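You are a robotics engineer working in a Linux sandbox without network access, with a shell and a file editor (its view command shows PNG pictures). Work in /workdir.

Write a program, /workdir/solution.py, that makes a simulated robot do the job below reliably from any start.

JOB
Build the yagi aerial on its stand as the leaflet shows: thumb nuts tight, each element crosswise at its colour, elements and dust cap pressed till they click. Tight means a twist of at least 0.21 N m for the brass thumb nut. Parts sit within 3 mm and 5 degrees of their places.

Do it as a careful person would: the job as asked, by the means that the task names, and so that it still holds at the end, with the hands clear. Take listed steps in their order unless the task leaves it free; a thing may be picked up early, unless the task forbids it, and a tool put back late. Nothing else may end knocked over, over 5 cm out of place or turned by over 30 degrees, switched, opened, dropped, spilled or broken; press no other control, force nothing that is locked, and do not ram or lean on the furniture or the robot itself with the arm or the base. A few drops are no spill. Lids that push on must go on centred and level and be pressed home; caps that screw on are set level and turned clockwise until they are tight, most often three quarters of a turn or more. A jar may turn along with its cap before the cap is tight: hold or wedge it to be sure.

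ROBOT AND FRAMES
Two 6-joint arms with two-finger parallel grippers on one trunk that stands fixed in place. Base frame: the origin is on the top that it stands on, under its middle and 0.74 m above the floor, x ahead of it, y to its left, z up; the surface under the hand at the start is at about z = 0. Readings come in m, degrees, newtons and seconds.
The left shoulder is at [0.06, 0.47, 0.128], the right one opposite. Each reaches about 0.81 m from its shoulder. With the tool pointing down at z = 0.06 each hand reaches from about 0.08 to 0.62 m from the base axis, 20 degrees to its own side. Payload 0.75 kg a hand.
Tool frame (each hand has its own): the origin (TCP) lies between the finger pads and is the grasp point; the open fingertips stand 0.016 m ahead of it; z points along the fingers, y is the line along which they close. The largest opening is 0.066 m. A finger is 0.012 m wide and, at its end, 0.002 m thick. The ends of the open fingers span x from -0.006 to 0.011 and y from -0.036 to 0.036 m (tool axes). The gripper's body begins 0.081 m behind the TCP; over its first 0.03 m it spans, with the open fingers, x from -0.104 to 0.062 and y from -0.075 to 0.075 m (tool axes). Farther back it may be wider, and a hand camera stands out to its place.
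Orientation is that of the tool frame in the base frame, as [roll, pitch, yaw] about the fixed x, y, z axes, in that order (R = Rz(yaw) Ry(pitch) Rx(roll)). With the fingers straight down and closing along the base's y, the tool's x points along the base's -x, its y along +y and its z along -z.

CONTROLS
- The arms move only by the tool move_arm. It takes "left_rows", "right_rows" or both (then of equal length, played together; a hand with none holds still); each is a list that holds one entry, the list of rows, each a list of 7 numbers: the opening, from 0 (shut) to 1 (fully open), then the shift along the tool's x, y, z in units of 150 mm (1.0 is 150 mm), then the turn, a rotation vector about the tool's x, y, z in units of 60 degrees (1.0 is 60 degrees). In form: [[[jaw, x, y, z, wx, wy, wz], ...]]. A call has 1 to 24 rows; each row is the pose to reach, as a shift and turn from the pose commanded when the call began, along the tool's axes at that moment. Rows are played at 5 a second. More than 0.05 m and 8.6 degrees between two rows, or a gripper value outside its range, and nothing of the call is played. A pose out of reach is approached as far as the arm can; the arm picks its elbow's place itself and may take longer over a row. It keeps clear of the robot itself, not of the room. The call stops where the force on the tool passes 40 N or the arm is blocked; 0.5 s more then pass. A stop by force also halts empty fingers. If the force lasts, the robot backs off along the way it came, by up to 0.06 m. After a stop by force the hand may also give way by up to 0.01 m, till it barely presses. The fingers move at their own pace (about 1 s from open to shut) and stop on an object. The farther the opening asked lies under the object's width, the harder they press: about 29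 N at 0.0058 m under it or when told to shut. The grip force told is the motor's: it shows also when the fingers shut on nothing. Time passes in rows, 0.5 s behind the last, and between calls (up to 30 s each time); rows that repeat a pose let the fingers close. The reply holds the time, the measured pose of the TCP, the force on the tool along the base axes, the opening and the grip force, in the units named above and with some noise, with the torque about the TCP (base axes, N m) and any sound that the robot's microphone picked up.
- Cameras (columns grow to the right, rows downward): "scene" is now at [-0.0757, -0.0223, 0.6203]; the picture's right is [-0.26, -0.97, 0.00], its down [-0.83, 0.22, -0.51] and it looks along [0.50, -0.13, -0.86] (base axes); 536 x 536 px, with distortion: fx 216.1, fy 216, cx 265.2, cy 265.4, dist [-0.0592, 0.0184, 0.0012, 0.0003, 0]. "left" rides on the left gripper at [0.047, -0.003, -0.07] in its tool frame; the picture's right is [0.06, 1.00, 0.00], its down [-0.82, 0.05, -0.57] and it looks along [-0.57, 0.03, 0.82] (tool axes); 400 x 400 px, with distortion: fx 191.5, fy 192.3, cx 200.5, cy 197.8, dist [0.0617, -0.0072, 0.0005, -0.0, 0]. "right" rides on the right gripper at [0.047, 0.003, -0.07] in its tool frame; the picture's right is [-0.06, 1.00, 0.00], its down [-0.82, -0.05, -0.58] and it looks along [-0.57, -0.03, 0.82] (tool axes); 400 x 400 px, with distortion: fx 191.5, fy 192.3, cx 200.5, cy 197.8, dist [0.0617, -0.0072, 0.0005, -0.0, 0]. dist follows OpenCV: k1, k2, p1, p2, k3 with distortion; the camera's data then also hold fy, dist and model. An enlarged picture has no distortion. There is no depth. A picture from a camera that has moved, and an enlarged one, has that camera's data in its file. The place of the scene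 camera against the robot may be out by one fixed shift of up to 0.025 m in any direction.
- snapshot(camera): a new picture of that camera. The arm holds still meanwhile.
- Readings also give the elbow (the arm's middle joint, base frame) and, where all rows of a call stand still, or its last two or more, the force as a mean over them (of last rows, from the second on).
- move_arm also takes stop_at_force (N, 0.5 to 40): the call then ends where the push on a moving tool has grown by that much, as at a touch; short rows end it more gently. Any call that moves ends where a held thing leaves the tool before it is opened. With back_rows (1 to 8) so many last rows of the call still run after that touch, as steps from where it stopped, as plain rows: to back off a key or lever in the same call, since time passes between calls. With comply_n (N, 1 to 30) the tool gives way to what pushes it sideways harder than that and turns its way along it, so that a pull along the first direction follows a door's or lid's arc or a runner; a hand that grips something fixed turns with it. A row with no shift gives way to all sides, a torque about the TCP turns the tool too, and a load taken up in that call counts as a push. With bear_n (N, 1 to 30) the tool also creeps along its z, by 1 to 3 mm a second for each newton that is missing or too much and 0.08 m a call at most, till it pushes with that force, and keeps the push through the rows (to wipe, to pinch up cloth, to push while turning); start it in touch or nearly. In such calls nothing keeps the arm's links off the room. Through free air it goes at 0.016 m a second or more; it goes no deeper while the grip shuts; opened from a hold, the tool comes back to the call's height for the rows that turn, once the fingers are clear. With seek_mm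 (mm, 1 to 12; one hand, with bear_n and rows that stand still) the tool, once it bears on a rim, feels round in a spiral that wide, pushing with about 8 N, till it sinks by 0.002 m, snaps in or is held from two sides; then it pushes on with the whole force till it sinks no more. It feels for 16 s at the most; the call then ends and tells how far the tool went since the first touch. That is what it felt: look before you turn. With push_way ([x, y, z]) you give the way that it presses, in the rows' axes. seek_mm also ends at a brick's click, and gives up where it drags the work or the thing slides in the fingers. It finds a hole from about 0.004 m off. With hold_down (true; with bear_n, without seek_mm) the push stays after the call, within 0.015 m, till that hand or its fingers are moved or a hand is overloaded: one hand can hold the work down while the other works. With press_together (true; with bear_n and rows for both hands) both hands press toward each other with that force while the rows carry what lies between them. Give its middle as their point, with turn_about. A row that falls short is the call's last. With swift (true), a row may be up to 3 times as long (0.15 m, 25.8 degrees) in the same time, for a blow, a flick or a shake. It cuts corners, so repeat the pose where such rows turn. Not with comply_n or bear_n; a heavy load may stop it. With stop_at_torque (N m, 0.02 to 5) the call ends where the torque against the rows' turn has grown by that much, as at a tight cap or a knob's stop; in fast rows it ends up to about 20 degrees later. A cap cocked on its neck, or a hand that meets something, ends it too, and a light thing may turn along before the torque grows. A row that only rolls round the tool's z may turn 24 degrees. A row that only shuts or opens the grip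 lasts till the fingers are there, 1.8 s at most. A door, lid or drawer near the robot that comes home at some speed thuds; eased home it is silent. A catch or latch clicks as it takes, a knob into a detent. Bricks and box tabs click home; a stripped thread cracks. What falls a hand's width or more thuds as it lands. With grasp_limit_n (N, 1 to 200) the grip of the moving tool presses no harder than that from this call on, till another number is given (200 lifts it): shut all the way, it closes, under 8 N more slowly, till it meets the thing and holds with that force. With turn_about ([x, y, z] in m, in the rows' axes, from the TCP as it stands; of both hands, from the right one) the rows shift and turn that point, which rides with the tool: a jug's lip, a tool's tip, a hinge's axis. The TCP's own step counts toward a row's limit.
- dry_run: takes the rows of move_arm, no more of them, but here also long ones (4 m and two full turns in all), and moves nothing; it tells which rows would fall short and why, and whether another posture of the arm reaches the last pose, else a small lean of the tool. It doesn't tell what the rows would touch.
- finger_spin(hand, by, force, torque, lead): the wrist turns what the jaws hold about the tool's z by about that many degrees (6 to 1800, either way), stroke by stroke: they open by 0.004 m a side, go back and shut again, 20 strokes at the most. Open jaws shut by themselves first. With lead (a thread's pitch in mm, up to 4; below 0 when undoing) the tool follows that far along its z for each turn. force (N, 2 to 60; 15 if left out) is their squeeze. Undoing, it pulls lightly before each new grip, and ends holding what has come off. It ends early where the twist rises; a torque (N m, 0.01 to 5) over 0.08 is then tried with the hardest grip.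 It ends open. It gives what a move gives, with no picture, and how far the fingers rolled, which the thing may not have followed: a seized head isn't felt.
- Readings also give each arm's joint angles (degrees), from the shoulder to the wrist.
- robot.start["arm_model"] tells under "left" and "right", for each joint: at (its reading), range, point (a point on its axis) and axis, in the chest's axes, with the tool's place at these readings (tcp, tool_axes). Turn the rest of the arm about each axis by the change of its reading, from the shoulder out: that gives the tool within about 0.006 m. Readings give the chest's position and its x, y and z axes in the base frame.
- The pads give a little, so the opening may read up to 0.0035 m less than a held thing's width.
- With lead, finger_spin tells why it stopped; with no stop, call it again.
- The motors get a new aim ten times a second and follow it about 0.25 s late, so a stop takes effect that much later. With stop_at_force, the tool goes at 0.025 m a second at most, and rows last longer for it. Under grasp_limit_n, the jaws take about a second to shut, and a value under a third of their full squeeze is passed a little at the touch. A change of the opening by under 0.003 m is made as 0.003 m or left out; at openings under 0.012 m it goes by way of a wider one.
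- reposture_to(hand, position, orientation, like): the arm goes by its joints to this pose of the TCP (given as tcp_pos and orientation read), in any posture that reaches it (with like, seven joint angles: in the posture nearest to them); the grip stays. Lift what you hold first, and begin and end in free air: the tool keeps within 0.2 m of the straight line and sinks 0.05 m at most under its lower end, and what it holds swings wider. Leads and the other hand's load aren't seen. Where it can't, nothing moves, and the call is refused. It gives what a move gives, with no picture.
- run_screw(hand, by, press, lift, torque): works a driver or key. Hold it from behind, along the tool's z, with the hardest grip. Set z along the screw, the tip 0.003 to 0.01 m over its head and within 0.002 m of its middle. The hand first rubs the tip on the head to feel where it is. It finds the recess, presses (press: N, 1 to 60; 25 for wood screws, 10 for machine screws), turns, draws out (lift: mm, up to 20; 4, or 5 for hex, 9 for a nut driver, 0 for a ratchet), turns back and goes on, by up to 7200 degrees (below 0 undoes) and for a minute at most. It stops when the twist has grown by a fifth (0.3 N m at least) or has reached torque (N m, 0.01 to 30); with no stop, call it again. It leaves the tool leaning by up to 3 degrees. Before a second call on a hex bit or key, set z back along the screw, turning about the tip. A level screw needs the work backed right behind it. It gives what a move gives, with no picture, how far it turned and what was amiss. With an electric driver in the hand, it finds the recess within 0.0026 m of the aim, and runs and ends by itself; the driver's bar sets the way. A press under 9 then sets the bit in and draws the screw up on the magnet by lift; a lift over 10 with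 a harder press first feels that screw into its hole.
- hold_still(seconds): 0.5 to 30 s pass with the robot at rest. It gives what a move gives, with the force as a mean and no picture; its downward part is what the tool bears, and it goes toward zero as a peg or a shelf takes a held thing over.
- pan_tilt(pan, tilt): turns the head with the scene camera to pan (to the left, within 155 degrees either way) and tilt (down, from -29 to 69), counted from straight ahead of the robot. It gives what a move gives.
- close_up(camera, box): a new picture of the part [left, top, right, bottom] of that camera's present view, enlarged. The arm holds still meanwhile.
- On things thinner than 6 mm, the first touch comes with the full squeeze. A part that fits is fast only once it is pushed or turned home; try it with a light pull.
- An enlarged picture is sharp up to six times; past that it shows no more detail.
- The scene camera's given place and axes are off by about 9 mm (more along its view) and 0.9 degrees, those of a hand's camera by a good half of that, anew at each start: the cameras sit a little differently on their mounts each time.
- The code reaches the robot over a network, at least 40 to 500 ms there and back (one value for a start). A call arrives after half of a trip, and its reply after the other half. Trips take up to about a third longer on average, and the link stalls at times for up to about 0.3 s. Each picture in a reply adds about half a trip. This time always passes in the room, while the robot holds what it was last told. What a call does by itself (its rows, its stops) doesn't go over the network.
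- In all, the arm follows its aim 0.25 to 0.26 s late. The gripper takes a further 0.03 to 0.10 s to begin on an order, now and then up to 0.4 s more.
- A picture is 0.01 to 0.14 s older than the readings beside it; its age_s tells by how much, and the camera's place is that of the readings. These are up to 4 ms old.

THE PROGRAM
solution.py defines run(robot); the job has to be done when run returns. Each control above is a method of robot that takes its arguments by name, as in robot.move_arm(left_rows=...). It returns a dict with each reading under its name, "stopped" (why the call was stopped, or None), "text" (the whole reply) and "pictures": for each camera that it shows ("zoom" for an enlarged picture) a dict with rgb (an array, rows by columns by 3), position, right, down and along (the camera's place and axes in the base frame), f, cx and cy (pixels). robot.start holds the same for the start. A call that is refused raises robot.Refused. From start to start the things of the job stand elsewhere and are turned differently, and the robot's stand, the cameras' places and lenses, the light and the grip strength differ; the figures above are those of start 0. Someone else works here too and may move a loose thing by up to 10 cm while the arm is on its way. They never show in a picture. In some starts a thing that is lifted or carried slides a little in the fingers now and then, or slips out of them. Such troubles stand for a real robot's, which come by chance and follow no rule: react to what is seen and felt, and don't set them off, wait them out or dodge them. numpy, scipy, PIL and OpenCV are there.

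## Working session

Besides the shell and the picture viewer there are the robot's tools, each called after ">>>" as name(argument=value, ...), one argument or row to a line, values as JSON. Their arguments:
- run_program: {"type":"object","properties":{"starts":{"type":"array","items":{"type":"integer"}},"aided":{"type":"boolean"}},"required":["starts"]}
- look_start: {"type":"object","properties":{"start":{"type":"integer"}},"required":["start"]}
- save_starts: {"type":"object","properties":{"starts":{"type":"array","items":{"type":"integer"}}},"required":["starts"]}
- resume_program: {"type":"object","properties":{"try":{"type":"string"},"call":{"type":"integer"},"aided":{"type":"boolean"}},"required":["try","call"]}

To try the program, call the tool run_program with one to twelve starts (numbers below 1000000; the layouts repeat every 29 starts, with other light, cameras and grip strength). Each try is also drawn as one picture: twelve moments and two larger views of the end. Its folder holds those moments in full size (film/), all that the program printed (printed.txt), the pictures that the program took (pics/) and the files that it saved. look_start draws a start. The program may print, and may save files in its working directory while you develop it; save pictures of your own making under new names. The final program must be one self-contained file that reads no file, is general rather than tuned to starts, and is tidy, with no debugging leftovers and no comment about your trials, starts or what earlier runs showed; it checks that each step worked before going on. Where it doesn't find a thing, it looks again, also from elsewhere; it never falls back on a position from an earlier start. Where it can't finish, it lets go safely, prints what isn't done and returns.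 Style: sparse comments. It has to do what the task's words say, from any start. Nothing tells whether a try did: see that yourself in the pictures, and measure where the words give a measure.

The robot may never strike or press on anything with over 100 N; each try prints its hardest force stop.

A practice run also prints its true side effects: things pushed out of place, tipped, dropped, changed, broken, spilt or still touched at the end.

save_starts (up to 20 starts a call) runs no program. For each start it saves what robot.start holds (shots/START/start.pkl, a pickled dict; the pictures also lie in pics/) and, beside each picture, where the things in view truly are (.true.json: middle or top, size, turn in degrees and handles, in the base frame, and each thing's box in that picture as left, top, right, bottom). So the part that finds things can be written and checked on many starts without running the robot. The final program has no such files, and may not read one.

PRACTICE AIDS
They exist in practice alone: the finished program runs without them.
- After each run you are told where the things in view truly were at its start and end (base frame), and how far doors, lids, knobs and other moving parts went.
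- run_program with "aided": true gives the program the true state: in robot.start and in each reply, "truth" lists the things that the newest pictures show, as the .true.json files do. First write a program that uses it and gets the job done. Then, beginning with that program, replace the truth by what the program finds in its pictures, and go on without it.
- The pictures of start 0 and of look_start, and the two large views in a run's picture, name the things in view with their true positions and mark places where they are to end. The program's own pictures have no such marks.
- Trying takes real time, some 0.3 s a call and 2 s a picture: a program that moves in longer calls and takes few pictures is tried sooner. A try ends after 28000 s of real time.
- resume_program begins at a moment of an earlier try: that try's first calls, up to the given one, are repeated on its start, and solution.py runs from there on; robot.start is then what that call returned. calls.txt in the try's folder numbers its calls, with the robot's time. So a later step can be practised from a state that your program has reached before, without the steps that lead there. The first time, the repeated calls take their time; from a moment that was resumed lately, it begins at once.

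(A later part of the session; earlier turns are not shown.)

```bash
cd /workdir && cat src/h_job.py
```

```text
TWIST = 0.3


class Job(Hands):
    """The steps of the leaflet."""

    def __init__(self, robot):
        super().__init__(robot)
        self.bias = {}

    def seat(self):
        return self.stand.T @ frame([0, 0, SEAT])

    def socket(self, slot):
        return self.seat() @ frame([SOCKETS[slot], 0, 0], rz(math.pi))

    def home(self, kind):
        """Where the first part of a kind belongs."""
        return self.socket(ORDER.index(kind)) if kind in ORDER else self.seat() if kind == 'nut' else raised(self.socket(1), 0.021)

    def get_ready(self):
        for arm in self.arms:
            arm.sync()
            arm.follow([arm.q - np.eye(6)[1] * np.clip(3 * (0.27 - arm.pose()[2, 3]), 0.03, 0.2)])
        self.find_fixtures()
        self.calibrate()
        for x in (0, 160, 320, 470):
            self.inspect(apply(self.stand.T, mm(x, 0, 10)), span=0.24)

    def clear_site(self):
        """Moves the parts that would be hard to get at beside the finished aerial."""
        aerial = [Thing('boom', self.seat())] + [Thing(kind, self.socket(slot)) for slot, kind in enumerate(ORDER)]
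        fixed = self.body + self.furniture + [self.stand] + aerial
        checked = []
        while len(checked) < 25 and self.failures < 4:
            apart = {t: gap(t.shape, t.T, aerial, 0.11) for t in self.parts if not t.built and t not in checked}
            part = max((t for t in apart if apart[t] < 0.11), key=apart.get, default=None)
            if part is None:
                return
            checked.append(part)
            if self.confirm(part):
                easy = any(cost < 2.5 for cost, _, _ in self.choices(part.T, grasps(part.kind, tumbled(part.kind, part.T)), fixed, count=1))
                self.debug('site', part.kind, part.middle * 1e3, 'easy', easy)
                if not easy and self.carriers(part):
                    self.restage(part, self.takers(part.kind, self.home(part.kind)), part.middle, aerial)

    def boom_fit(self, arm, T, xs, slack, turn, held=False):
        """The boom's pose from views of the stretches at xs."""
        views = [arm.look(apply(T, [x, 0, 0]), span, held) for x, span in xs]
        covers = arm.fingers(held) + ([] if held else self.stand.solids[3:5])
        guesses = [T @ frame([shift, 0, 0]) for shift in ((-0.02, 0, 0.02) if slack > 0.006 else (0,))]
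        prior = about(doubt(slack, turn, T[:3, :3]), apply(T, [xs[0][0], 0, 0]), T[:3, 3])
        fits = [best_fit(views[0], SHAPES['boom'], [G], views[0].pixels(min(2 * slack, 0.014), apply(T, [xs[0][0], 0, 0])), prior, covers) for G in guesses]
        fit = max(fits, key=lambda fit: fit.score + 0.03 * marks_match(views, fit.T))
        return fit_shape(views, SHAPES['boom'], fit.T, prior, covers, (8, 5, 3), anchor=T)

    def boom_grasp(self, middle, goal):
        boom, options = self.boom, []
        for arm, shift, tilt, side in itertools.product(self.arms, (0, -12, 12), (0, 15, -15, 28, -28), (1, -1)):
            grasp = Grasp(mm(middle + shift, 0, -15 + 5 * abs(math.sin(tilt * RAD))), ry(tilt * RAD) @ -EZ, EY * side, 22)
            ends = [arm.solve(T @ grasp.T) for T in (boom.T, goal, raised(goal, 0.04))]
            if all(q is not None and q[2] > 0.4 for q in ends):
                cost = abs(shift) / 10 + abs(tilt) / 20 + 0.5 * (side > 0) + max(0, 1.0 - min(q[2] for q in ends))
                options.append((cost + 0.1 * self.effort(ends[0], ends[1]), arm, grasp))
        for _, arm, grasp in sorted(options, key=lambda o: o[0]):
            if self.reachable(arm, boom.T @ grasp.T, grasp.opening, self.things(boom), True) > 0.003:
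                return arm, grasp
        raise Trouble('there is no way to take the boom')

    def boom_views(self, hold, scale=1.0):
        """The stretches of the boom that the camera of a hand with this hold shows."""
        x, ahead = inv(hold)[0, 3], -np.sign(hold[0, 0])
        return [(x + 0.01 * ahead, 0.13 * scale)] + [(x + 0.16 * ahead, 0.1 * scale)] * bool(0 < x + 0.16 * ahead < 0.46)

    def check_boom_hold(self, arm):
        fit = self.boom_fit(arm, arm.hold, self.boom_views(arm.hold), 0.003, (1, 3, 1), True)
        self.debug('   hold', fit.score, between(arm.hold, fit.T) * [1e3, 1e3, 1e3, 57, 57, 57])
        if fit.score < 0.35 or arm.width < 0.015:
            raise Trouble('the boom has slipped')
        arm.hold = fit.T

    def take_boom(self, middle, goal):
        """Grips the boom near middle (mm) so that the hand can bring it to goal."""
        boom = self.boom
        arm, grasp = self.boom_grasp(middle, goal)
        self.debug('boom', arm.hand, grasp.T[:3, 3] * 1e3, grasp.T[:3, 0])
        arm.jaw = 1.0
        self.travel(arm, next((q for q in (arm.solve(backed(boom.T @ grasp.T, d)) for d in (0.07, 0.05, BACK)) if q is not None), None))
        for distance, slack in ((0.035, 0.012), (0.02, 0.003)):
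            fit = self.boom_fit(arm, boom.T, self.boom_views(inv(grasp.T), 1.5), slack, (1, 1, 2))
            self.debug('   fit', fit.score, between(boom.T, fit.T) * [1e3, 1e3, 1e3, 57, 57, 57])
            if fit.score < 0.4:
                self.boom = None
                raise Trouble('the boom is not where it was')
            boom.put(fit.T)
            arm.move(backed(boom.T @ grasp.T, distance))
            arm.jaw = grasp.opening / WIDEST
        arm.move(boom.T @ grasp.T, 0.005)
        arm.settle(boom.T @ grasp.T, 0.001, tries=2)
        arm.take(boom)
        for part in self.parts:
            part.sure &= gap(part.shape, part.T, [boom], 0.01) >= 0.01
        return arm

    def wiggle(self, arm, top, bottom, radius, turns=2):
        """Lowers the load from one pose to the other along a spiral, so that it finds its way in."""
        poses = [shifted(nudged(top, between(top, bottom) * t), rz(2 * math.pi * turns * t) @ EX * radius * min(1, 2.5 * t, 8 * (1 - t)))
                 for t in np.linspace(0, 1, 8 * turns + 1)[1:]]
        path = [arm.solve(T @ inv(arm.hold), 0) for T in poses]
        if any(q is None for q in path):
            raise Trouble('a pose is out of reach')
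        return arm.follow(path, False)

    def sloping(self, seat, rise, along=0.0):
        """The boom with its far end on the rest block and its drilled end raised."""
        pivot = frame(mm(55, 0, -17))
        return seat @ frame([along, 0, rise]) @ pivot @ frame(R=ry(math.atan2(rise, 0.353))) @ inv(pivot)

    def bring_boom(self):
        """Rests the boom on the stand, its holes short of the studs."""
        goal = self.sloping(self.seat(), 0.0323, 0.012)
        arm = self.take_boom(228, goal)
        arm.move(raised(arm.pose(), 0.05))
        self.check_boom_hold(arm)
        self.travel(arm, arm.solve(raised(goal, 0.025) @ inv(arm.hold), 0))
        self.check_boom_hold(arm)
        arm.move(raised(goal, 0.008) @ inv(arm.hold))
        arm.move(raised(goal, -0.001) @ inv(arm.hold), 0.002)
        self.check_boom_hold(arm)
        self.debug('   down', between(goal, arm.pose() @ arm.hold) * [1e3, 1e3, 1e3, 57, 57, 57], arm.reply[arm.hand + '_wrist_force'])
        self.release(arm, 0.04)

    def thread_boom(self):
        """Takes the resting boom between its holes and lets it down over the studs."""
        arm = self.take_boom(27, self.seat())
        studs, holes = apply(self.stand.T, mm(27, 0, 40)), mm(40, 0, -17)
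        arm.move(raised(arm.pose(), 0.004), 0.002)
        for radius in (0.0004, 0.0015, 0.003):
            self.check_boom_hold(arm)
            seat = self.site(arm, studs, 0.2, [self.stand]) @ self.seat()
            above = self.sloping(seat, 0.0365)
            arm.move(above @ inv(arm.hold), 0.003)
            arm.settle(above @ inv(arm.hold), 0.0006, apply(arm.hold, holes))
            self.snap('above')
            self.wiggle(arm, above, self.sloping(seat, 0.023), radius)
            self.check_boom_hold(arm)
            self.debug('   wiggle', radius * 1e3, (apply(inv(seat) @ arm.pose() @ arm.hold, holes) - holes) * 1e3, arm.reply[arm.hand + '_wrist_force'])
            if (apply(inv(seat) @ arm.pose() @ arm.hold, holes) - holes)[2] < 0.0285:
                break
            arm.move(above @ inv(arm.hold), 0.003)
        else:
            raise Trouble('the boom does not go onto the studs')
        self.wiggle(arm, self.sloping(seat, 0.023), self.sloping(seat, -0.002), 0.0003)
        self.debug('   down', (apply(inv(seat) @ arm.pose() @ arm.hold, holes) - holes) * 1e3, arm.reply[arm.hand + '_wrist_force'])
        self.release(arm, 0.036)
        fit = self.boom_fit(arm, seat, [(0.035, 0.16)], 0.003, 1)
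        miss = apply(inv(seat) @ fit.T, holes) - holes
        self.debug('   seated', fit.score, miss * 1e3, between(seat, fit.T)[3:] * 57)
        self.boom.put(fit.T)
        if fit.score < 0.35 or (abs(miss) > mm(7, 4, 4)).any():
            raise Trouble('the boom does not lie on the stand')
        self.boom.put(self.seat())
        self.boom.built = True

    def mount_boom(self):
        for _ in range(3):
            if self.boom is None:
                self.survey()
        if self.boom is None:
            raise Trouble('the boom is not to be seen')
        if np.linalg.norm(self.boom.T[:3, 3] - self.seat()[:3, 3]) > 0.06 or self.boom.T[2, 3] < 0.05:
            self.bring_boom()
        self.thread_boom()

    def straighten_boom(self):
        """Centres the boom's far end on its rest block by shutting the fingers round it there."""
        arm, grasp = self.boom_grasp(394, self.seat())
        end, bias, arm.jaw = mm(394, 0, 0), 0.0, 0.8
        self.travel(arm, arm.solve(backed(self.seat() @ grasp.T, 0.04), 0))
        for tries in range(5):
            seat = self.site(arm, apply(self.seat(), end), 0.18, [self.stand]) @ self.seat()
            fit = self.boom_fit(arm, seat, [(end[0], 0.18)], 0.004, 0.5)
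            miss = apply(inv(seat) @ fit.T, end) - end
            self.debug('   straight', arm.hand, fit.score, miss * 1e3)
            if fit.score > 0.35 and abs(miss[1]) < 0.0009 + 0.0002 * tries:
                return
            bias -= 0.5 * np.clip(miss[1], -0.003, 0.003) * bool(tries)
            goal = seat @ frame([0, bias, 0.004]) @ grasp.T
            arm.move(goal, 0.006)
            arm.settle(goal, 0.0005, mm(0, 0, 12))
            arm.grip(0)
            arm.grip(0.05)
            arm.move(backed(goal, 0.036))
        raise Trouble('the boom does not lie straight')

    def upright_poses(self, arm, home, hold, yaws):
        """Poses of a round part at home, one for each heading of the camera at which the arm gets it there."""
        found = []
        for yaw in yaws:
            T = home @ frame(R=rz(yaw * RAD - heading(-inv(hold)[:3, 0])))
            qs = [arm.solve(raised(T, height) @ inv(hold), 6 * RAD) for height in (0, 0.04)]
            if all(q is not None and q[2] > 0.45 for q in qs):
                found.append((qs[0][5] * arm.chain.side, T))
        return [T for _, T in sorted(found, key=lambda f: f[0])]

    def site(self, arm, place, span, marks):
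        """The shift of the fixed things marks near a place, as this arm's readings have it just now."""
        view, shape = arm.look(place, span), joined(*((t.shape, shifted(t.T, -place)) for t in marks))
        fit = best_fit(view, shape, [frame(place)], view.pixels(0.006, place), doubt((0.003, 0.003, 0.002), 0.3), self.covers(arm, place, *marks), 1, (9, 6, 4, 3))
        self.debug('   site', fit.score, between(frame(place), fit.T) * [1e3, 1e3, 1e3, 57, 57, 57])
        if fit.score < 0.3:
            raise Trouble('the aerial is not made out')
        return fit.T @ frame(-place)

    def takers(self, kind, home):
        """Each (arm, grasp) that can bring a part of this kind to home."""
        if kind in COLOUR:
            vertical = [g for g in grasps(kind) if g.cost == 0]
            return [(arm, g) for arm in self.arms if self.upright_poses(arm, home, inv(vertical[0].T), range(0, 360, 90)) for g in vertical]
        found = []
        for arm, grasp in itertools.product(self.arms, slanted(kind)):
            qs = [arm.solve(raised(home, height) @ grasp.T, 7 * RAD) for height in (0, 0.04)]
            if all(q is not None and q[2] > 0.7 and q[4] > 0.3 for q in qs):
                found.append((arm, grasp))
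        return found

    def set_over(self, kind, home, top, span, marks):
        """Brings a round part down over the pin that stands top high on home."""
        arm = self.fetch(kind, self.takers(kind, home), home[:3, 3])
        T = self.upright_poses(arm, home, arm.hold, range(0, 360, 15))[0]
        self.travel(arm, arm.solve(shifted(T, (T @ inv(arm.hold))[:3, 0] * 0.028 + EZ * (top + 0.016)) @ inv(arm.hold), 0))
        self.check_hold(arm)
        T = shifted(self.site(arm, home[:3, 3], span, marks) @ T, self.bias.setdefault(kind, np.zeros(3)))
        arm.move(raised(T, top + 0.012) @ inv(arm.hold))
        for radius in (0, 0.0015, 0.0025):
            for _ in range(5):
                arm.move(raised(T, top + 0.007) @ inv(arm.hold), 0.004)
                arm.move(raised(T, top + 0.002) @ inv(arm.hold), 0.002)
                self.debug('   hover', between(T, arm.pose() @ arm.hold)[:3] * 1e3)
                if np.linalg.norm((arm.pose() @ arm.hold - T)[:2, 3]) < 0.0005:
                    break
            self.wiggle(arm, raised(T, top + 0.002), raised(T, top - 0.006), radius)
            self.check_hold(arm)
            at = arm.pose() @ arm.hold
            self.debug('   set', between(T, at) * [1e3, 1e3, 1e3, 57, 57, 57], arm.reply[arm.hand + '_wrist_force'])
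            if at[2, 2] < math.cos(10 * RAD):
                self.bias[kind] -= 0.0008 * unit(at[:3, 2] * [1, 1, 0])
                arm.move(raised(arm.pose(), 0.02))
                break
            if at[2, 3] - T[2, 3] < top - 0.0023:
                return arm, T
        raise Trouble('the %s does not go on' % kind)

    def find_nut(self, arm, nut, place):
        fit = self.refit(arm.look(place + 0.01 * EZ, 0.07), nut, frame(place), 0.003, 1, arm.fingers())
        if fit.score < 0.5:
            self.forget(nut, place)
            raise Trouble('the nut has left the stud')
        return fit.T[:3, 3]

    def wrench(self, arm):
        """Turns the gripped nut on by small steps; returns the twist (N m) that it has borne."""
        twists, borne = [0.0], 0.0
        while len(twists) < 12 and borne < TWIST + 0.01:
            arm.roll(2.5 * RAD, rest=2)
            twists.append(arm.reply[arm.hand + '_torque'][2])
            borne = np.mean(sorted(twists)[-2:])
        self.debug('   wrench', np.array(twists), arm.reply[arm.hand + '_wrist_force'])
        return borne

    def screw(self, arm, nut, seat):
        """Turns the nut down its stud in long strokes of the wrist, and then tight."""
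        side, limit = arm.chain.side, 165 * RAD
        seen = self.find_nut(arm, nut, seat + 0.005 * EZ)
        arm.roll(-math.pi if arm.q[5] * side > 0 else math.pi)
        centre, seated, firm = (seen + self.find_nut(arm, nut, seen)) / 2, False, 0
        for _ in range(22):
            height, twist = seen[2] - seat[2], 0.0
            arm.roll(-limit - arm.q[5] * side if not seated else min(0, 90 * RAD - arm.q[5] * side) - 7 * RAD)
            arm.settle(frame([*centre[:2], seen[2] + 0.0195], pointing(heading(-arm.pose()[:3, 0]))), 0.0007, tries=3)
            arm.grip(0)
            if seated:
                twist = self.wrench(arm)
                seated, firm = twist > 0.15, firm + (twist > 0.15)
            else:
                if height > 0.0075:
                    arm.move(raised(arm.pose(), -0.002), learn=False)
                seated = arm.roll(limit - arm.q[5] * side, (23 if height > 0.0028 else 11) * RAD, stop_at_torque=0.15)
                self.debug('   roll', seated, arm.q[5] * side / RAD, arm.reply[arm.hand + '_torque'], arm.reply[arm.hand + '_wrist_force'], arm.pose()[:3, 3] * 1e3)
            arm.grip(0.044)
            seen = self.find_nut(arm, nut, np.r_[centre[:2], seen[2]])
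            self.debug('   height', (seen - seat) * 1e3)
            if seen[2] - seat[2] < 0.003 and twist >= (TWIST if firm < 3 else 0.27):
                return
        raise Trouble('the thumb nut does not get tight')

    def fasten(self, x):
        home, marks = self.seat() @ frame([x, 0, 0]), [self.stand, self.boom]
        nut = self.landed('nut', home)
        if nut:
            arm, grasp = self.takers('nut', home)[0]
            arm.jaw, T = 0.67, self.upright_poses(arm, home, inv(grasp.T), range(0, 360, 15))[0]
            self.travel(arm, arm.solve(raised(T @ grasp.T, 0.04), 0))
            seat = self.site(arm, home[:3, 3], 0.16, marks) @ T
            arm.move(raised(seat @ grasp.T, 0.02))
        else:
            arm, seat = self.set_over('nut', home, 0.0123, 0.16, marks)
            nut, arm.load = arm.load, None
            nut.put(home)
            nut.built = True
            arm.roll(165 * RAD - arm.q[5] * arm.chain.side, stop_at_torque=0.15)
        try:
            arm.grip(0.044)
            self.screw(arm, nut, seat[:3, 3])
        finally:
            arm.grip(0.044)
            arm.move(raised(arm.pose(), 0.03))

    def sight_socket(self, arm, slot, home, turn=0.7):
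        """Measures the hold and the socket in one picture; returns the socket as this arm's readings have it just now."""
        view = self.check_hold(arm, turn, self.boom.solids)
        place, offset = home[:3, 3], inv(self.boom.T) @ self.socket(slot)
        guess = frame(place, self.socket(slot)[:3, :3]) @ inv(offset)
        prior = about(doubt(0.003, 0.7), place, guess[:3, 3])
        fit = best_fit(view, socket_shape(slot), [guess], view.pixels(0.009, place), prior, self.covers(arm, place, self.boom), 1, (12, 8, 5, 3))
        home = fit.T @ offset
        rel = inv(home) @ arm.pose() @ arm.hold
        self.debug('   boom', fit.score, between(self.socket(slot), home) * [1e3, 1e3, 1e3, 57, 57, 57], 'tip', (apply(rel, mm(0, 0, -12)) + mm(0, 0, 12)) * 1e3, rotvec(rel[:3, :3]) * 57, arm.reply[arm.hand + '_wrist_force'])
        if fit.score < 0.35:
            raise Trouble('the socket is not made out')
        return home

    def insert(self, arm, slot):
        """Lowers the held element till its peg stands in the socket; returns the socket's pose."""
        home, tip, drift = self.socket(slot), -PEG * EZ, np.zeros(3)
        self.travel(arm, arm.solve(raised(home, 0.034) @ inv(arm.hold), 0))
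        home = self.sight_socket(arm, slot, home)
        for tries in range(6):
            arm.move(raised(home, 0.018) @ inv(arm.hold), 0.004)
            home = self.sight_socket(arm, slot, home, 3 if tries else 1)
            aim = shifted(home, -drift)
            arm.move(raised(aim, 0.015) @ inv(arm.hold), 0.004)
            self.debug('   settle', arm.settle(raised(aim, 0.015) @ inv(arm.hold), 0.0008, apply(arm.hold, tip)) * 1e3)
            arm.move(raised(aim, 0.008) @ inv(arm.hold), 0.002, learn=False)
            self.debug('   low', (apply(inv(home) @ arm.pose() @ arm.hold, tip) - tip) * 1e3)
            for force, stir in ((6, 0), (8, 0.0012)):
                arm.bear(arm.pose(), force, apply(arm.hold, tip), stir)
                home = self.sight_socket(arm, slot, home, 2)
                T = arm.pose() @ arm.hold
                miss = apply(T, tip) - apply(home, tip)
                if miss[2] < 0.0075 and np.linalg.norm((T - home)[:2, 3]) < 0.004:
                    return home
                if np.linalg.norm(miss[:2]) > 0.002:
                    break
            drift = np.clip(drift + 0.3 * miss * [1, 1, 0], -0.0015, 0.0015)
            arm.move(raised(arm.pose(), 0.017 - miss[2]), 0.004, learn=False)
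        raise Trouble('the %s element does not go into its socket' % ORDER[slot])

    def push(self, arm, T, point, forces):
        """Presses this point of the tool down toward where T has it, harder each time, till it clicks."""
        for force in forces:
            if arm.clicked or arm.bear(T, force, point):
                break
            self.debug('   bear', force, arm.reply[arm.hand + '_wrist_force'], arm.reply[arm.hand + '_torque'], between(T, arm.pose()) * [1e3, 1e3, 1e3, 57, 57, 57])
        arm.follow([arm.q], False)

    def leave(self, arm, seen, home):
        """Pushes the load, which stands in its place, as hard as the grip safely allows, and lets go."""
        part = arm.load
        self.push(arm, seen @ inv(arm.hold), arm.hold[:3, 3], (9,))
        self.release(arm, arm.width + 0.011, 0.03)
        part.put(home)
        part.built, part.clicked = True, arm.clicked

    def perch(self, arm, part):
        """Looks for a part at its place on the aerial; returns its pose if it stands there, and takes it for loose if it leans."""
        home, view, covers = part.T, arm.look(part.middle, 0.1), self.covers(arm, part.middle, part)
        fit = self.refit(view, part, raised(home, 0.004), 0.004, 2, covers)
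        if part.kind in ORDER and (fit.score < 0.52 or np.linalg.norm((fit.T - home)[:2, 3]) > 0.005):
            guesses = [home @ frame(-3 * MM * EZ, rz(yaw * RAD) @ ry(pitch * RAD)) @ frame(mm(-6 * (pitch > 70) + 6 * (pitch < -70), 0, 12))
                       for pitch in (-90, -60, -40, -20, 20, 40, 60, 90) for yaw in (0, -20, 20)]
            leaning = best_fit(view, part.shape, guesses, view.pixels(0.012, part.middle), doubt((0.008, 0.008, 0.004), 12), covers, 5,
                               paint=view.paint[PAINT.get(part.kind, part.kind)])
            if leaning.score > max(0.6, fit.score + 0.1) and gap(part.shape, leaning.T, [t for t in self.parts if t.built and t is not part]) > -0.003:
                fit = leaning
        self.debug('perch', part.kind, arm.hand, fit.score, painted(view, part.kind, fit.T, covers), between(home, fit.T) * [1e3, 1e3, 1e3, 57, 57, 57])
        if fit.score < 0.5 or painted(view, part.kind, fit.T, covers) < 0.4:
            return None
        if fit.T[2, 2] > 0.97:
            return fit.T if np.linalg.norm((fit.T - home)[:2, 3]) < 0.005 else None
        self.parts.append(Thing(part.kind, fit.T, sure=True))
        self.parts = [t for t in self.parts if t is not part]
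        raise Trouble('the %s part has fallen over' % part.kind)

    def press(self, part):
        """Presses a part that stands in its place with the shut fingertips till it clicks."""
        top, tip, seen = EZ * part.shape.points[:, 2].max(), mm(3.2, 0, 16), False
        pokes = [Grasp(top, -EZ, rz(a * RAD) @ EY, 0, abs(a) / 180) for a in (0, 90, -90, 180)]
        for _, arm, poke in self.choices(part.T, pokes, self.things(part), count=3):
            arm.jaw, arm.clicked = 0.6, False
            self.travel(arm, arm.solve(backed(part.T @ poke.T, 0.025), 0))
            T = self.perch(arm, part)
            if T is None:
                continue
            goal, arm.jaw, seen = frame(apply(T, top) - top, part.T[:3, :3]) @ poke.T, 0.0, True
            arm.move(backed(goal, 0.007), 0.004)
            arm.settle(backed(goal, 0.007), 0.001, tip)
            arm.move(goal, 0.003, learn=False)
            self.push(arm, raised(goal, -0.003), tip, (10, 17, 23, 28, 33))
            arm.move(backed(goal, 0.03))
            part.clicked = arm.clicked
            if part.clicked:
                return
        if not seen:
            self.forget(part, part.middle)
        raise Trouble('the %s part does not click' % part.kind)

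    def standing(self, home):
        return next((t for t in self.parts if t.built and np.allclose(t.T[:3, 3], home[:3, 3])), None)

    def landed(self, kind, home):
        """The part that stands on home, also if it got there by slipping from the fingers."""
        if not self.standing(home) and any(np.linalg.norm((p - home[:3, 3])[:2]) < 0.03 for p in self.lost):
            part, lost, self.lost = Thing(kind, home), self.lost, []
            if self.perch(self.view(home[:3, 3]) or self.arms[0], part) is None:
                self.lost = lost
            else:
                part.built = True
                self.parts.append(part)
        return self.standing(home)

    def mount_element(self, slot):
        home = self.socket(slot)
        if not self.landed(ORDER[slot], home):
            arm = self.fetch(ORDER[slot], self.takers(ORDER[slot], home), home[:3, 3])
            arm.clicked = False
            self.leave(arm, self.insert(arm, slot), home)
        if not self.standing(home).clicked:
            self.press(self.standing(home))

    def mount_cap(self):
        home = self.home('cap')
        if not self.landed('cap', home):
            for arm in self.arms:
                arm.clicked = False
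            marks = [self.standing(self.socket(slot)) for slot in range(3)]
            self.leave(*self.set_over('cap', home, 0.01, 0.11, marks), home)
        if not self.standing(home).clicked:
            self.press(self.standing(home))

    def steps(self):
        return ([('find the stand', self.get_ready), ('clear the stand', self.clear_site), ('put the boom on the studs', self.mount_boom),
                 ('straighten the boom', self.straighten_boom), ('clear the bench beside the boom', self.clear_site)]
                + [('tighten thumb nut %d' % (k + 1), functools.partial(self.fasten, x)) for k, x in enumerate(STUDS)]
                + [('press in element %d (%s)' % (k + 1, kind), functools.partial(self.mount_element, k)) for k, kind in enumerate(ORDER)]
                + [('press on the dust cap', self.mount_cap), ('take the hands clear', self.withdraw)])

    def withdraw(self):
        for arm in self.arms:
            if arm.load:
                self.put_back(arm)
        for arm in self.arms:
            self.park(arm)

    def attempt(self, step, tries=6):
        """Runs a step, again after each mishap; returns what went wrong if it never works."""
        for self.failures in range(tries):
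            try:
                for arm in self.arms:
                    if arm.load:
                        self.put_back(arm)
                return step()
            except (Trouble, self.robot.Refused) as error:
                why = str(error)
                self.debug('TROUBLE', why)
        return why


def run(robot):
    job = Job(robot)
    steps = job.steps()
    for k, (name, step) in enumerate(steps):
        why = job.attempt(step)
        if why:
            job.attempt(job.withdraw, 2)
            print('Stopped: %s. Not done: %s.' % (why, '; '.join(name for name, _ in steps[k:])))
            return
    print('The aerial is built.')
```

```bash
cd /workdir && cat src/g_hands.py
```

```text
BACK = 0.035


class Grasp:
    """A way to hold a part: the tool's pose in the part's frame, and the width between the fingers."""

    def __init__(self, point, approach, closing, width, cost=0.0, centre=3.2):
        self.T = frame(point, np.c_[np.cross(closing, approach), closing, approach]) @ frame(mm(-centre, 0, -16))
        self.width, self.cost, self.opening = width * MM, cost, (width + 14) * MM


def backed(T, distance):
    return T @ frame([0, 0, -distance])


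def raised(T, height):
    return shifted(T, EZ * height)


def squared(hold, kind):
    """The hold with the part's sides flat on the pads."""
    closing = hold[1, :3]
    side = unit(closing * [1, 1, 0] if kind in COLOUR else closing * (abs(closing) == abs(closing).max()))
    return hold @ frame(R=rot(np.cross(side, closing)))


def fitting(kind, candidates, room=0.0014):
    """Grasps from (point, approach, closing, width, cost), either way round, where the fingers go past the part."""
    alone, centre = [Thing(kind, np.eye(4))], dict(nut=0.0, cap=2.0).get(kind, 3.2)
    found = [Grasp(point, approach, closing * side, width, cost, centre) for point, approach, closing, width, cost in candidates for side in (1, -1)]
    return [g for g in found if gap(gripper(round(g.width / MM) + 5), g.T, alone) > room]


@functools.lru_cache(None)
def grasps(kind, turns=0, rare=False):
    """Ways to carry a part as it lies; the rare ones are for narrow places."""
    down, width = underside(kind, turns), 30 if kind == 'nut' else 16
    if kind in COLOUR and turns == 1:
        styles = [(mm(4.5, 0, 10 if kind == 'nut' else 7), EY, width, 0), (mm(3, 0, 7.3), EZ, 14.5, 0.5)]
    elif kind in COLOUR:
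        styles = [(mm(0, 0, 12 if turns else 4 if kind == 'nut' else 5), rz(a * RAD)[:, 0], width, 0) for a in range(0, 180, 15)]
    elif turns:
        styles = [(mm(0, 0, -2.5), EY, 8, 0), (mm(0, 0, 12), EX, 12, 0)]
    elif kind == 'white':
        styles = [(mm(-3.2, 0, 11), EY, 24, 0.3), (mm(3.5, 0, 9), EZ, 42, 0), (mm(3, 0, 27), EY, 10, 1), (mm(2.5, 0, -7.5), EY, 8, 1.5)]
    else:
        styles = [(mm(3.6, 0, 14), EY, 18, 0), (mm(3, 0, 4), EZ, 32.6, 0.3), (mm(2.5, 0, -7.5), EY, 8, 1.2)]
        styles += [(mm(-2, 0, 6), EY, 18, 2.5)] * rare
    ranges = ((0, 8, -8, 20, -20, 33, -33, 45, -45), (0, 3), (0, 1.8, -3), (0, 14, -14)) if rare else ((0, 15, -15, 30, -30), (0, 2.5), (0,), (0,))
    candidates = []
    for (point, closing, width, cost), tilt, rise, shift, lean in itertools.product(styles, *ranges):
        lift, aside = rise + 5 * abs(math.sin(tilt * RAD)), np.cross(closing, down)
        if (kind in ORDER or not (rise or shift or lean)) and not (rise and point[0] < 0):
            R = rot(closing * tilt * RAD) @ rot(aside * lean * RAD)
            candidates.append((point + (aside * shift - down * lift) * MM, R @ down, R @ closing, width,
                               cost + abs(tilt) / (30 if kind in ORDER else 5) + (rise + abs(shift)) / 3 + abs(lean) / 15 + rare))
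    return fitting(kind, candidates, 0.0004 if rare else 0.0014)


@functools.lru_cache(None)
def tipping(kind, turns):
    """Ways to hold a part that lies wrong so that the hand can lay it down a quarter turn better."""
    point, width = dict(nut=(mm(2.5, 0, 5.5 + 2 * turns), 30), cap=(mm(2.5, 0, 2.5 + 3 * turns), 16)).get(kind, (mm(1, 0, -5.5), 8))
    return fitting(kind, [(point, ry(angle * RAD) @ underside(kind, turns), EY, width, abs(angle - 45) / 20) for angle in (45, 39, 51, 33, 57)])


@functools.lru_cache(None)
def slanted(kind):
    """Ways to take a lying element so that the hand can stand it up."""
    found = []
    for tilt, cost in ((40, 0), (35, 0.3), (44, 0.3)):
        approach = np.array([math.cos(tilt * RAD), 0, -math.sin(tilt * RAD)])
        if kind == 'white':
            corner, wire = mm(-8, 0, 20.9), mm(0, 0, 13.7)
            point = corner + approach * ((wire - corner) @ approach - 3 * MM) + np.cross(EY, approach) * MM
        else:
            point = mm(4.2, 0, 15.8) + np.cross(EY, approach) * 5 * MM
        found.append(Grasp(point, approach, EY, 24 if kind == 'white' else 18, cost))
    return found


def levelled(part, T):
    """The nearest pose in which a part lies flat, and the angle to it."""
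    turn = np.cross(T[:3, :3] @ underside(part.kind, tumbled(part.kind, T)), -EZ)
    middle = frame(apply(T, part.shape.solids[0].corners.mean(0)))
    return middle @ frame(R=rot(turn)) @ inv(middle) @ T, np.linalg.norm(turn)


class Hands(Cell):
    """Finding, taking and laying down loose things."""

    def __init__(self, robot):
        super().__init__(robot)
        self.lost, self.failures = [], 0

    def reachable(self, arm, T, opening, things, ask=False):
        """How free (up to 5 mm) the fingers are on their way in to T; below zero where they cannot go."""
        qs = [arm.solve(backed(T, d)) for d in (0, BACK)]
        if any(q is None or q[4] < 0.22 or q[2] < 0.33 for q in qs):
            return -1.0
        hand = gripper(round(opening / MM / 2) * 2)
        if lowest(hand, T) < -0.001 or gap(hand, T, things, 0.002) < 0.0002:
            return -1.0
        tall = self.room(arm, qs[1], [t for t in things if t.hi[2] > 0.1], opening, 0.02) / 4
        room = min([gap(hand, backed(T, d), things, 0.005) for d in (0.003, 0.012, 0.024)] + [self.room(arm, qs[1], things, opening, 0.005), tall])
        for read in (arm.chain.fk(q) for q in qs if room > 0.0015):
            inward = unit(min((t.middle - read[:3, 3] for t in self.body), key=np.linalg.norm) * [1, 1, 0])
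            if gap(hand, read, self.body, 0.04) < 0.04 and not (ask and arm.permitted(shifted(read, 0.002 * inward))):
                return -1.0
        return room

    def choices(self, T, options, things, arms=None, count=6):
        """The best (cost, arm, grasp) for a part at T."""
        ranked = []
        for arm, grasp in itertools.product(arms or self.arms, options):
            q = arm.solve(T @ grasp.T)
            if q is not None:
                lean = math.acos(min(1, -(T @ grasp.T)[2, 2]))
                whim = self.dice.uniform(0, 0.7) * self.failures
                ranked.append((grasp.cost + 0.5 * lean + 0.15 * self.effort(q, arm.q) + max(0, 0.8 - q[2]) * 2 + whim, arm, grasp))
        found = []
        for cost, arm, grasp in sorted(ranked, key=lambda r: r[0]):
            if len(found) >= count and cost > sorted(f[0] for f in found)[count - 1]:
                break
            for spare, extra in ((14, 0), (9, 0.8), (6, 2)):
                fitted = copy.copy(grasp)
                fitted.opening = grasp.width + spare * MM
                room = self.reachable(arm, T @ grasp.T, fitted.opening, things, True)
                if room > 0.0015:
                    found.append((cost + extra + max(0, 0.0045 - room) * 700, arm, fitted))
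                    if room > 0.003:
                        break
        return sorted(found, key=lambda f: f[0])[:count]

    def view(self, place, skip=0):
        """Brings a hand's camera over a place; returns that arm."""
        options, around = [], place + mm(*[[x, y, 2] for x in (-12, 0, 12) for y in (-12, 0, 12)])
        tall = [s for t in self.things() if t.kind != 'pole' and t.hi[2] > 0.015 and (t.built or t.kind not in STOCK) for s in t.solids]
        for arm in sorted(self.arms, key=lambda a: np.linalg.norm(a.chain.base[:2] - place[:2])):
            for q in self.viewpoints(arm, place, (0.19,) if not skip else (0.19, 0.25)):
                eye = (arm.pose(q) @ arm.mount())[:3, 3]
                hidden = np.mean(np.any([s.hides(eye, around) for s in tall], 0))
                options.append((self.effort(q, arm.q) + 4 * hidden + 12 * (1 + arm.pose(q)[2, 2]), arm, q))
            if len(options) > 3:
                break
        options.sort(key=lambda o: o[0])
        for _, arm, q in options[min(skip * 5, len(options) - 1):]:
            if self.route(arm, q) is not None:
                arm.jaw = 1.0
                self.travel(arm, q)
                return arm
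        return None

    def inspect(self, place, skip=0, span=0.2):
        """Looks closely at a place and what lies round it."""
        arm = self.view(place, skip)
        if arm:
            self.sight([arm.look(place, span)], place[:2], span * 1.4, True, arm.fingers())

    def loose(self, kind):
        return [t for t in self.parts if t.kind == kind and not t.built]

    def confirm(self, part):
        """Makes sure of a part's pose; false if it is not there."""
        for skip in range(3):
            if part not in self.parts or part.sure:
                break
            self.inspect(part.middle, skip + self.failures // 2)
        if part in self.parts and not part.sure:
            self.parts.remove(part)
        return part in self.parts

    def find(self, kind, near):
        """A loose part of this kind, closely seen."""
        def hiding_places():
            yield from self.lost
            yield None
            yield from [t.middle for t in self.parts if not (t.sure or t.built) and COLOUR.get(t.kind, t.kind) == COLOUR.get(kind, kind)]
            yield from (np.array([0.15, y, 0.01]) for y in (0.62, -0.62))
            yield from (apply(self.stand.T, mm(x, 0, 10)) for x in (-20, 90, 400, 490, 250))
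            yield from (np.array([x, y, 0.01]) for x, y in itertools.product((0.06, 0.3), (0.64, -0.64)))
            yield from (np.array([x, y * side, 0.01]) for side, x in zip((1, -1, 1, -1), (0.2, 0.33, 0.46, 0.1)) for y in np.arange(-0.6, 0.61, 0.15))
            yield None
        for place in hiding_places():
            while self.loose(kind):
                part = min(self.loose(kind), key=lambda t: np.linalg.norm(t.middle - near) - 0.05 * t.sure)
                if self.confirm(part) and part.kind == kind:
                    self.lost = []
                    return part
                self.lost.append(part.middle)
            if place is None:
                self.survey()
            else:
                self.inspect(place, span=0.3)
        raise Trouble('no %s part is to be found' % kind)

    def refit(self, view, thing, T, slack, turn, covers):
        """The pose of a thing that should be within slack (m) of T."""
        scale = view.pixels(MM, apply(T, thing.shape.solids[0].corners.mean(0)))
        paint = view.paint.get(PAINT.get(thing.kind, thing.kind))
        reaches = tuple(int(np.clip(k * scale, 3, 14)) for k in (3, 2, 1.2, 0.8))
        prior = doubt(slack, turn)
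        fits = [fit_shape([view], thing.shape, T, prior, covers, reaches, paint)]
        if fits[0].score < 0.68:
            fits.append(best_fit(view, thing.shape, [T], 2 * slack / MM * scale, prior, covers, 1, reaches, paint))
        return max(fits, key=lambda fit: fit.score)

    def covers(self, arm, place, *without):
        near = [t for t in self.things(*without) if t.kind != 'pole' and max((t.lo - place).max(), (place - t.hi).max()) < 0.07]
        load = [s.moved(arm.pose() @ arm.hold) for s in arm.load.shape.solids] if arm.load else []
        return arm.fingers() + load + [s for t in near for s in t.solids]

    def pick(self, arm, part, grasp):
        arm.jaw = min(1.0, grasp.opening / WIDEST)
        self.travel(arm, arm.solve(backed(part.T @ grasp.T, BACK), 0))
        for distance in (0.02, 0.009):
            view, covers = arm.look(part.middle, 0.085), self.covers(arm, part.middle, part)
            fit = self.refit(view, part, part.T, 0.005, (1.5, 1.5, 5) if part.kind in COLOUR else 5, covers)
            self.debug('pick', part.kind, arm.hand, 'score', fit.score, 'shift', between(part.T, fit.T) * [1e3, 1e3, 1e3, 57, 57, 57], 'low', lowest(part.shape, fit.T) * 1e3)
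            if fit.score < (0.38 if tumbled(part.kind, part.T) else 0.48) or abs(fit.T[:3, 3] - part.T[:3, 3]).max() > 0.016:
                part.sure = False
                arm.move(backed(arm.pose(), 0.02))
                raise Trouble('the %s part is not where it was' % part.kind)
            flat, tilt = levelled(part, fit.T)
            if tilt < 6 * RAD:
                fit = self.refit(view, part, flat, 0.002, (0.1, 0.1, 3), covers)
            part.put(fit.T)
            arm.move(backed(part.T @ grasp.T, distance), 0.005)
        goal = part.T @ grasp.T
        arm.settle(backed(goal, 0.009))
        arm.move(goal, 0.003)
        miss = arm.settle(goal, 0.0009, tries=3)
        self.debug('   at', between(goal, arm.pose()) * [1e3, 1e3, 1e3, 57, 57, 57], arm.reply[arm.hand + '_wrist_force'])
        if miss > 0.0025:
            part.sure = False
            arm.move(backed(arm.pose(), 0.03), learn=False)
            raise Trouble('the fingers do not get round the %s part' % part.kind)
        width = arm.take(part)
        self.debug('   width', width * 1e3, grasp.width * 1e3)
        if not grasp.width - 0.005 < width < grasp.width + 0.003:
            self.release(arm, grasp.opening)
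            raise Trouble('the fingers missed the %s part' % part.kind)
        arm.move(raised(arm.pose(), 0.03))
        self.check_hold(arm)

    def check_hold(self, arm, turn=0.7, covers=()):
        """Measures how the load sits in the fingers; returns the view, in the base frame."""
        part = arm.load
        view = arm.look(apply(arm.hold, mm(0, 0, -4)), 0.1, True)
        covers = arm.fingers(True) + [s.moved(inv(arm.pose())) for s in covers]
        hold, pads = squared(arm.hold, part.kind), frame(mm(3, 0, 11))
        fit = self.refit(view, part, hold, 0.002, (1.2, turn, 1.2), covers)
        angles = (0, -10, 10, -22, 22, -35, 35) if fit.score < 0.62 else (0, -8, 8)
        slid = max((self.refit(view, part, pads @ frame(R=ry(a * RAD)) @ inv(pads) @ hold, 0.005, (2, 5, 2), covers) for a in angles), key=lambda f: f.score)
        self.debug('   hold', part.kind, fit.score, between(arm.hold, fit.T) * [1e3, 1e3, 1e3, 57, 57, 57], 'loose', slid.score, between(arm.hold, slid.T)[[0, 2, 4]] * [1e3, 1e3, 57])
        fit = slid if slid.score > fit.score + 0.06 else fit
        if fit.score < 0.4 or arm.width < 0.004:
            raise Trouble('the %s part has slipped' % part.kind)
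        arm.hold, view.pose = fit.T, arm.pose() @ view.pose
        return view

    def release(self, arm, opening, back=BACK):
        part = arm.load
        part.put(arm.pose() @ arm.hold)
        part.sure, arm.load = False, None
        arm.grip(opening)
        arm.move(backed(arm.pose(), back))

    def lay(self, arm, T, opening):
        part = arm.load
        self.travel(arm, arm.solve(raised(T, 0.025) @ inv(arm.hold), 0))
        self.check_hold(arm)
        arm.move(raised(T, 0.008) @ inv(arm.hold))
        arm.move(T @ inv(arm.hold), 0.003)
        self.release(arm, opening)
        part.put(T)
        part.sure = True

    def forget(self, thing, place):
        self.lost = [place * [1, 1, 0] + 0.01 * EZ]
        if thing is self.boom:
            self.boom = None
        else:
            self.parts.remove(thing)

    def put_back(self, arm):
        """Returns the load to where it was taken, or notes where it fell."""
        load = arm.load
        if arm.grip(0) < 0.004:
            arm.load = None
            self.forget(load, arm.pose()[:3, 3])
            return
        T = load.T @ inv(arm.hold)
        if load is self.boom or self.reachable(arm, T, arm.width + 0.012, self.things()) < 0.002:
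            T = raised(arm.origin, max(0, load.lo[2] - lowest(load.shape, arm.origin @ arm.hold)))
        self.travel(arm, arm.solve(raised(T, 0.03), 0))
        arm.move(raised(T, 0.001), 0.003)
        self.release(arm, arm.width + 0.012)

    def spots(self, part, near, extra=()):
        """Free places on the bench for a part, the nearest first."""
        things = self.things(part) + list(extra)
        places = [np.array([x, y, 0.0]) for x in np.arange(0.13, 0.48, 0.025) for y in np.arange(-0.6, 0.61, 0.04)]
        disc = Shape(0)
        disc.solids = [prism((0, 0), 0.036, 0.001, 0.02, 16)]
        return (p for p in sorted(places, key=lambda p: np.linalg.norm((p - near)[:2])) if gap(disc, frame(p), things, 0.012) >= 0.012)

    def carriers(self, part, options=None):
        """The best (cost, arm, grasp) of either arm for a part as it lies."""
        for family in [options] if options else (grasps(part.kind, tumbled(part.kind, part.T), rare) for rare in (False, True)):
            found = [c for arm in self.arms for c in self.choices(part.T, family, self.things(part), [arm], 5)]
            if found:
                break
        return sorted(found, key=lambda c: c[0])

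    def removal(self, part, carriers, takers, near, turns, extra=()):
        """The best (arm, grasp, pose) to lay a part where one of the takers, each (arm, grasp), can get it."""
        things, best = self.things(part), None
        for count, p in enumerate(self.spots(part, near, extra) if carriers else []):
            if best and count > best[1] + 12:
                break
            for yaw in np.arange(12) * 30 * RAD:
                T = resting(part.kind, p, yaw, turns)
                for taker, slant in takers:
                    q = taker.solve(T @ slant.T, 12 * RAD)
                    if q is None or q[4] < 0.5 or q[2] < 0.7:
                        continue
                    base = slant.cost + 2 * np.linalg.norm((p - near)[:2]) + 0.3 * abs(q[3]) + 0.1 * abs(q[5])
                    if best and base + carriers[0][0] > best[0] or self.reachable(taker, T @ slant.T, slant.opening + 0.01, things + list(extra)) < 0.004:
                        continue
                    for cost, arm, grasp in carriers:
                        there = arm.solve(T @ grasp.T)
                        if there is not None:
                            cost += base + 0.15 * self.effort(there, arm.solve(part.T @ grasp.T)) + 0.3 * (arm is not taker)
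                            if (not best or cost < best[0]) and self.reachable(arm, T @ grasp.T, grasp.opening, things) > 0.003:
                                best = (cost, count, arm, grasp, T)
        return best and best[2:]

    def carry(self, part, arm, grasp, T):
        self.debug('restage', part.kind, arm.hand, 'width', grasp.width, 'open', grasp.opening, 'cost', grasp.cost, 'from', part.middle * 1e3, 'to', T[:3, 3] * 1e3, tumbled(part.kind, part.T), tumbled(part.kind, T))
        self.pick(arm, part, grasp)
        self.lay(arm, T, grasp.width + 0.012)

    def handles(self, kind, turns):
        """An (arm, grasp) of either arm that is of use for a part lying so."""
        return list(itertools.product(self.arms, tipping(kind, turns)[:2] if turns else grasps(kind)[:1]))

    def restage(self, part, takers, near, extra=()):
        """Moves a part to a better place, or else a neighbour that is in the way."""
        neighbours = [t for t in self.parts if t is not part and not t.built and gap(t.shape, t.T, [part], 0.035) < 0.035]
        for thing in [part] + neighbours:
            turns = tumbled(thing.kind, thing.T)
            if thing is part or self.confirm(thing):
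                plan = self.removal(thing, self.carriers(thing), takers if thing is part and not turns else self.handles(thing.kind, turns), near, turns,
                                    list(extra) + [Thing('boom', part.T, box_shape(0.1, 0.1, 0.1))] * (thing is not part))
                if plan:
                    return self.carry(thing, *plan)
        part.sure = False
        raise Trouble('no way to move the %s part' % part.kind)

    def tip(self, part, near):
        """Lays a part that lies wrong a quarter turn better, or else where that can be done."""
        turns = tumbled(part.kind, part.T)
        spins = [part.T @ frame(R=rz(a * RAD)) for a in range(0, 360, 180 if part.kind in ORDER else 30 if turns == 2 else 360)]
        part.put(min(spins, key=lambda T: min((c[0] for c in self.choices(T, tipping(part.kind, turns), self.things(part), count=1)), default=9)))
        plan = self.removal(part, self.carriers(part, tipping(part.kind, turns)), self.handles(part.kind, turns - 1), near, turns - 1)
        if plan:
            self.carry(part, *plan)
            part.sure = False
        else:
            self.restage(part, None, near)

    def fetch(self, kind, takers, near):
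        """Gets a part of this kind into the hand of one of the takers; returns that arm."""
        moved = 0
        for _ in range(7):
            part = self.find(kind, near)
            if tumbled(kind, part.T):
                self.tip(part, near)
                continue
            things = self.things(part)
            direct = [c for arm in self.arms for c in self.choices(part.T, [g for a, g in takers if a is arm], things, [arm], 1)]
            cost, arm, grasp = min(direct, key=lambda c: c[0], default=(99, None, None))
            self.debug('fetch', kind, part.middle * 1e3, 'cost', cost)
            if cost < 2.5 + 2 * moved:
                self.pick(arm, part, grasp)
                return arm
            self.restage(part, takers if kind in ORDER else [(a, g) for a, g in takers if g is grasps(kind)[0]], near)
            moved += 1
        raise Trouble('the %s part is hard to get at' % kind)
```

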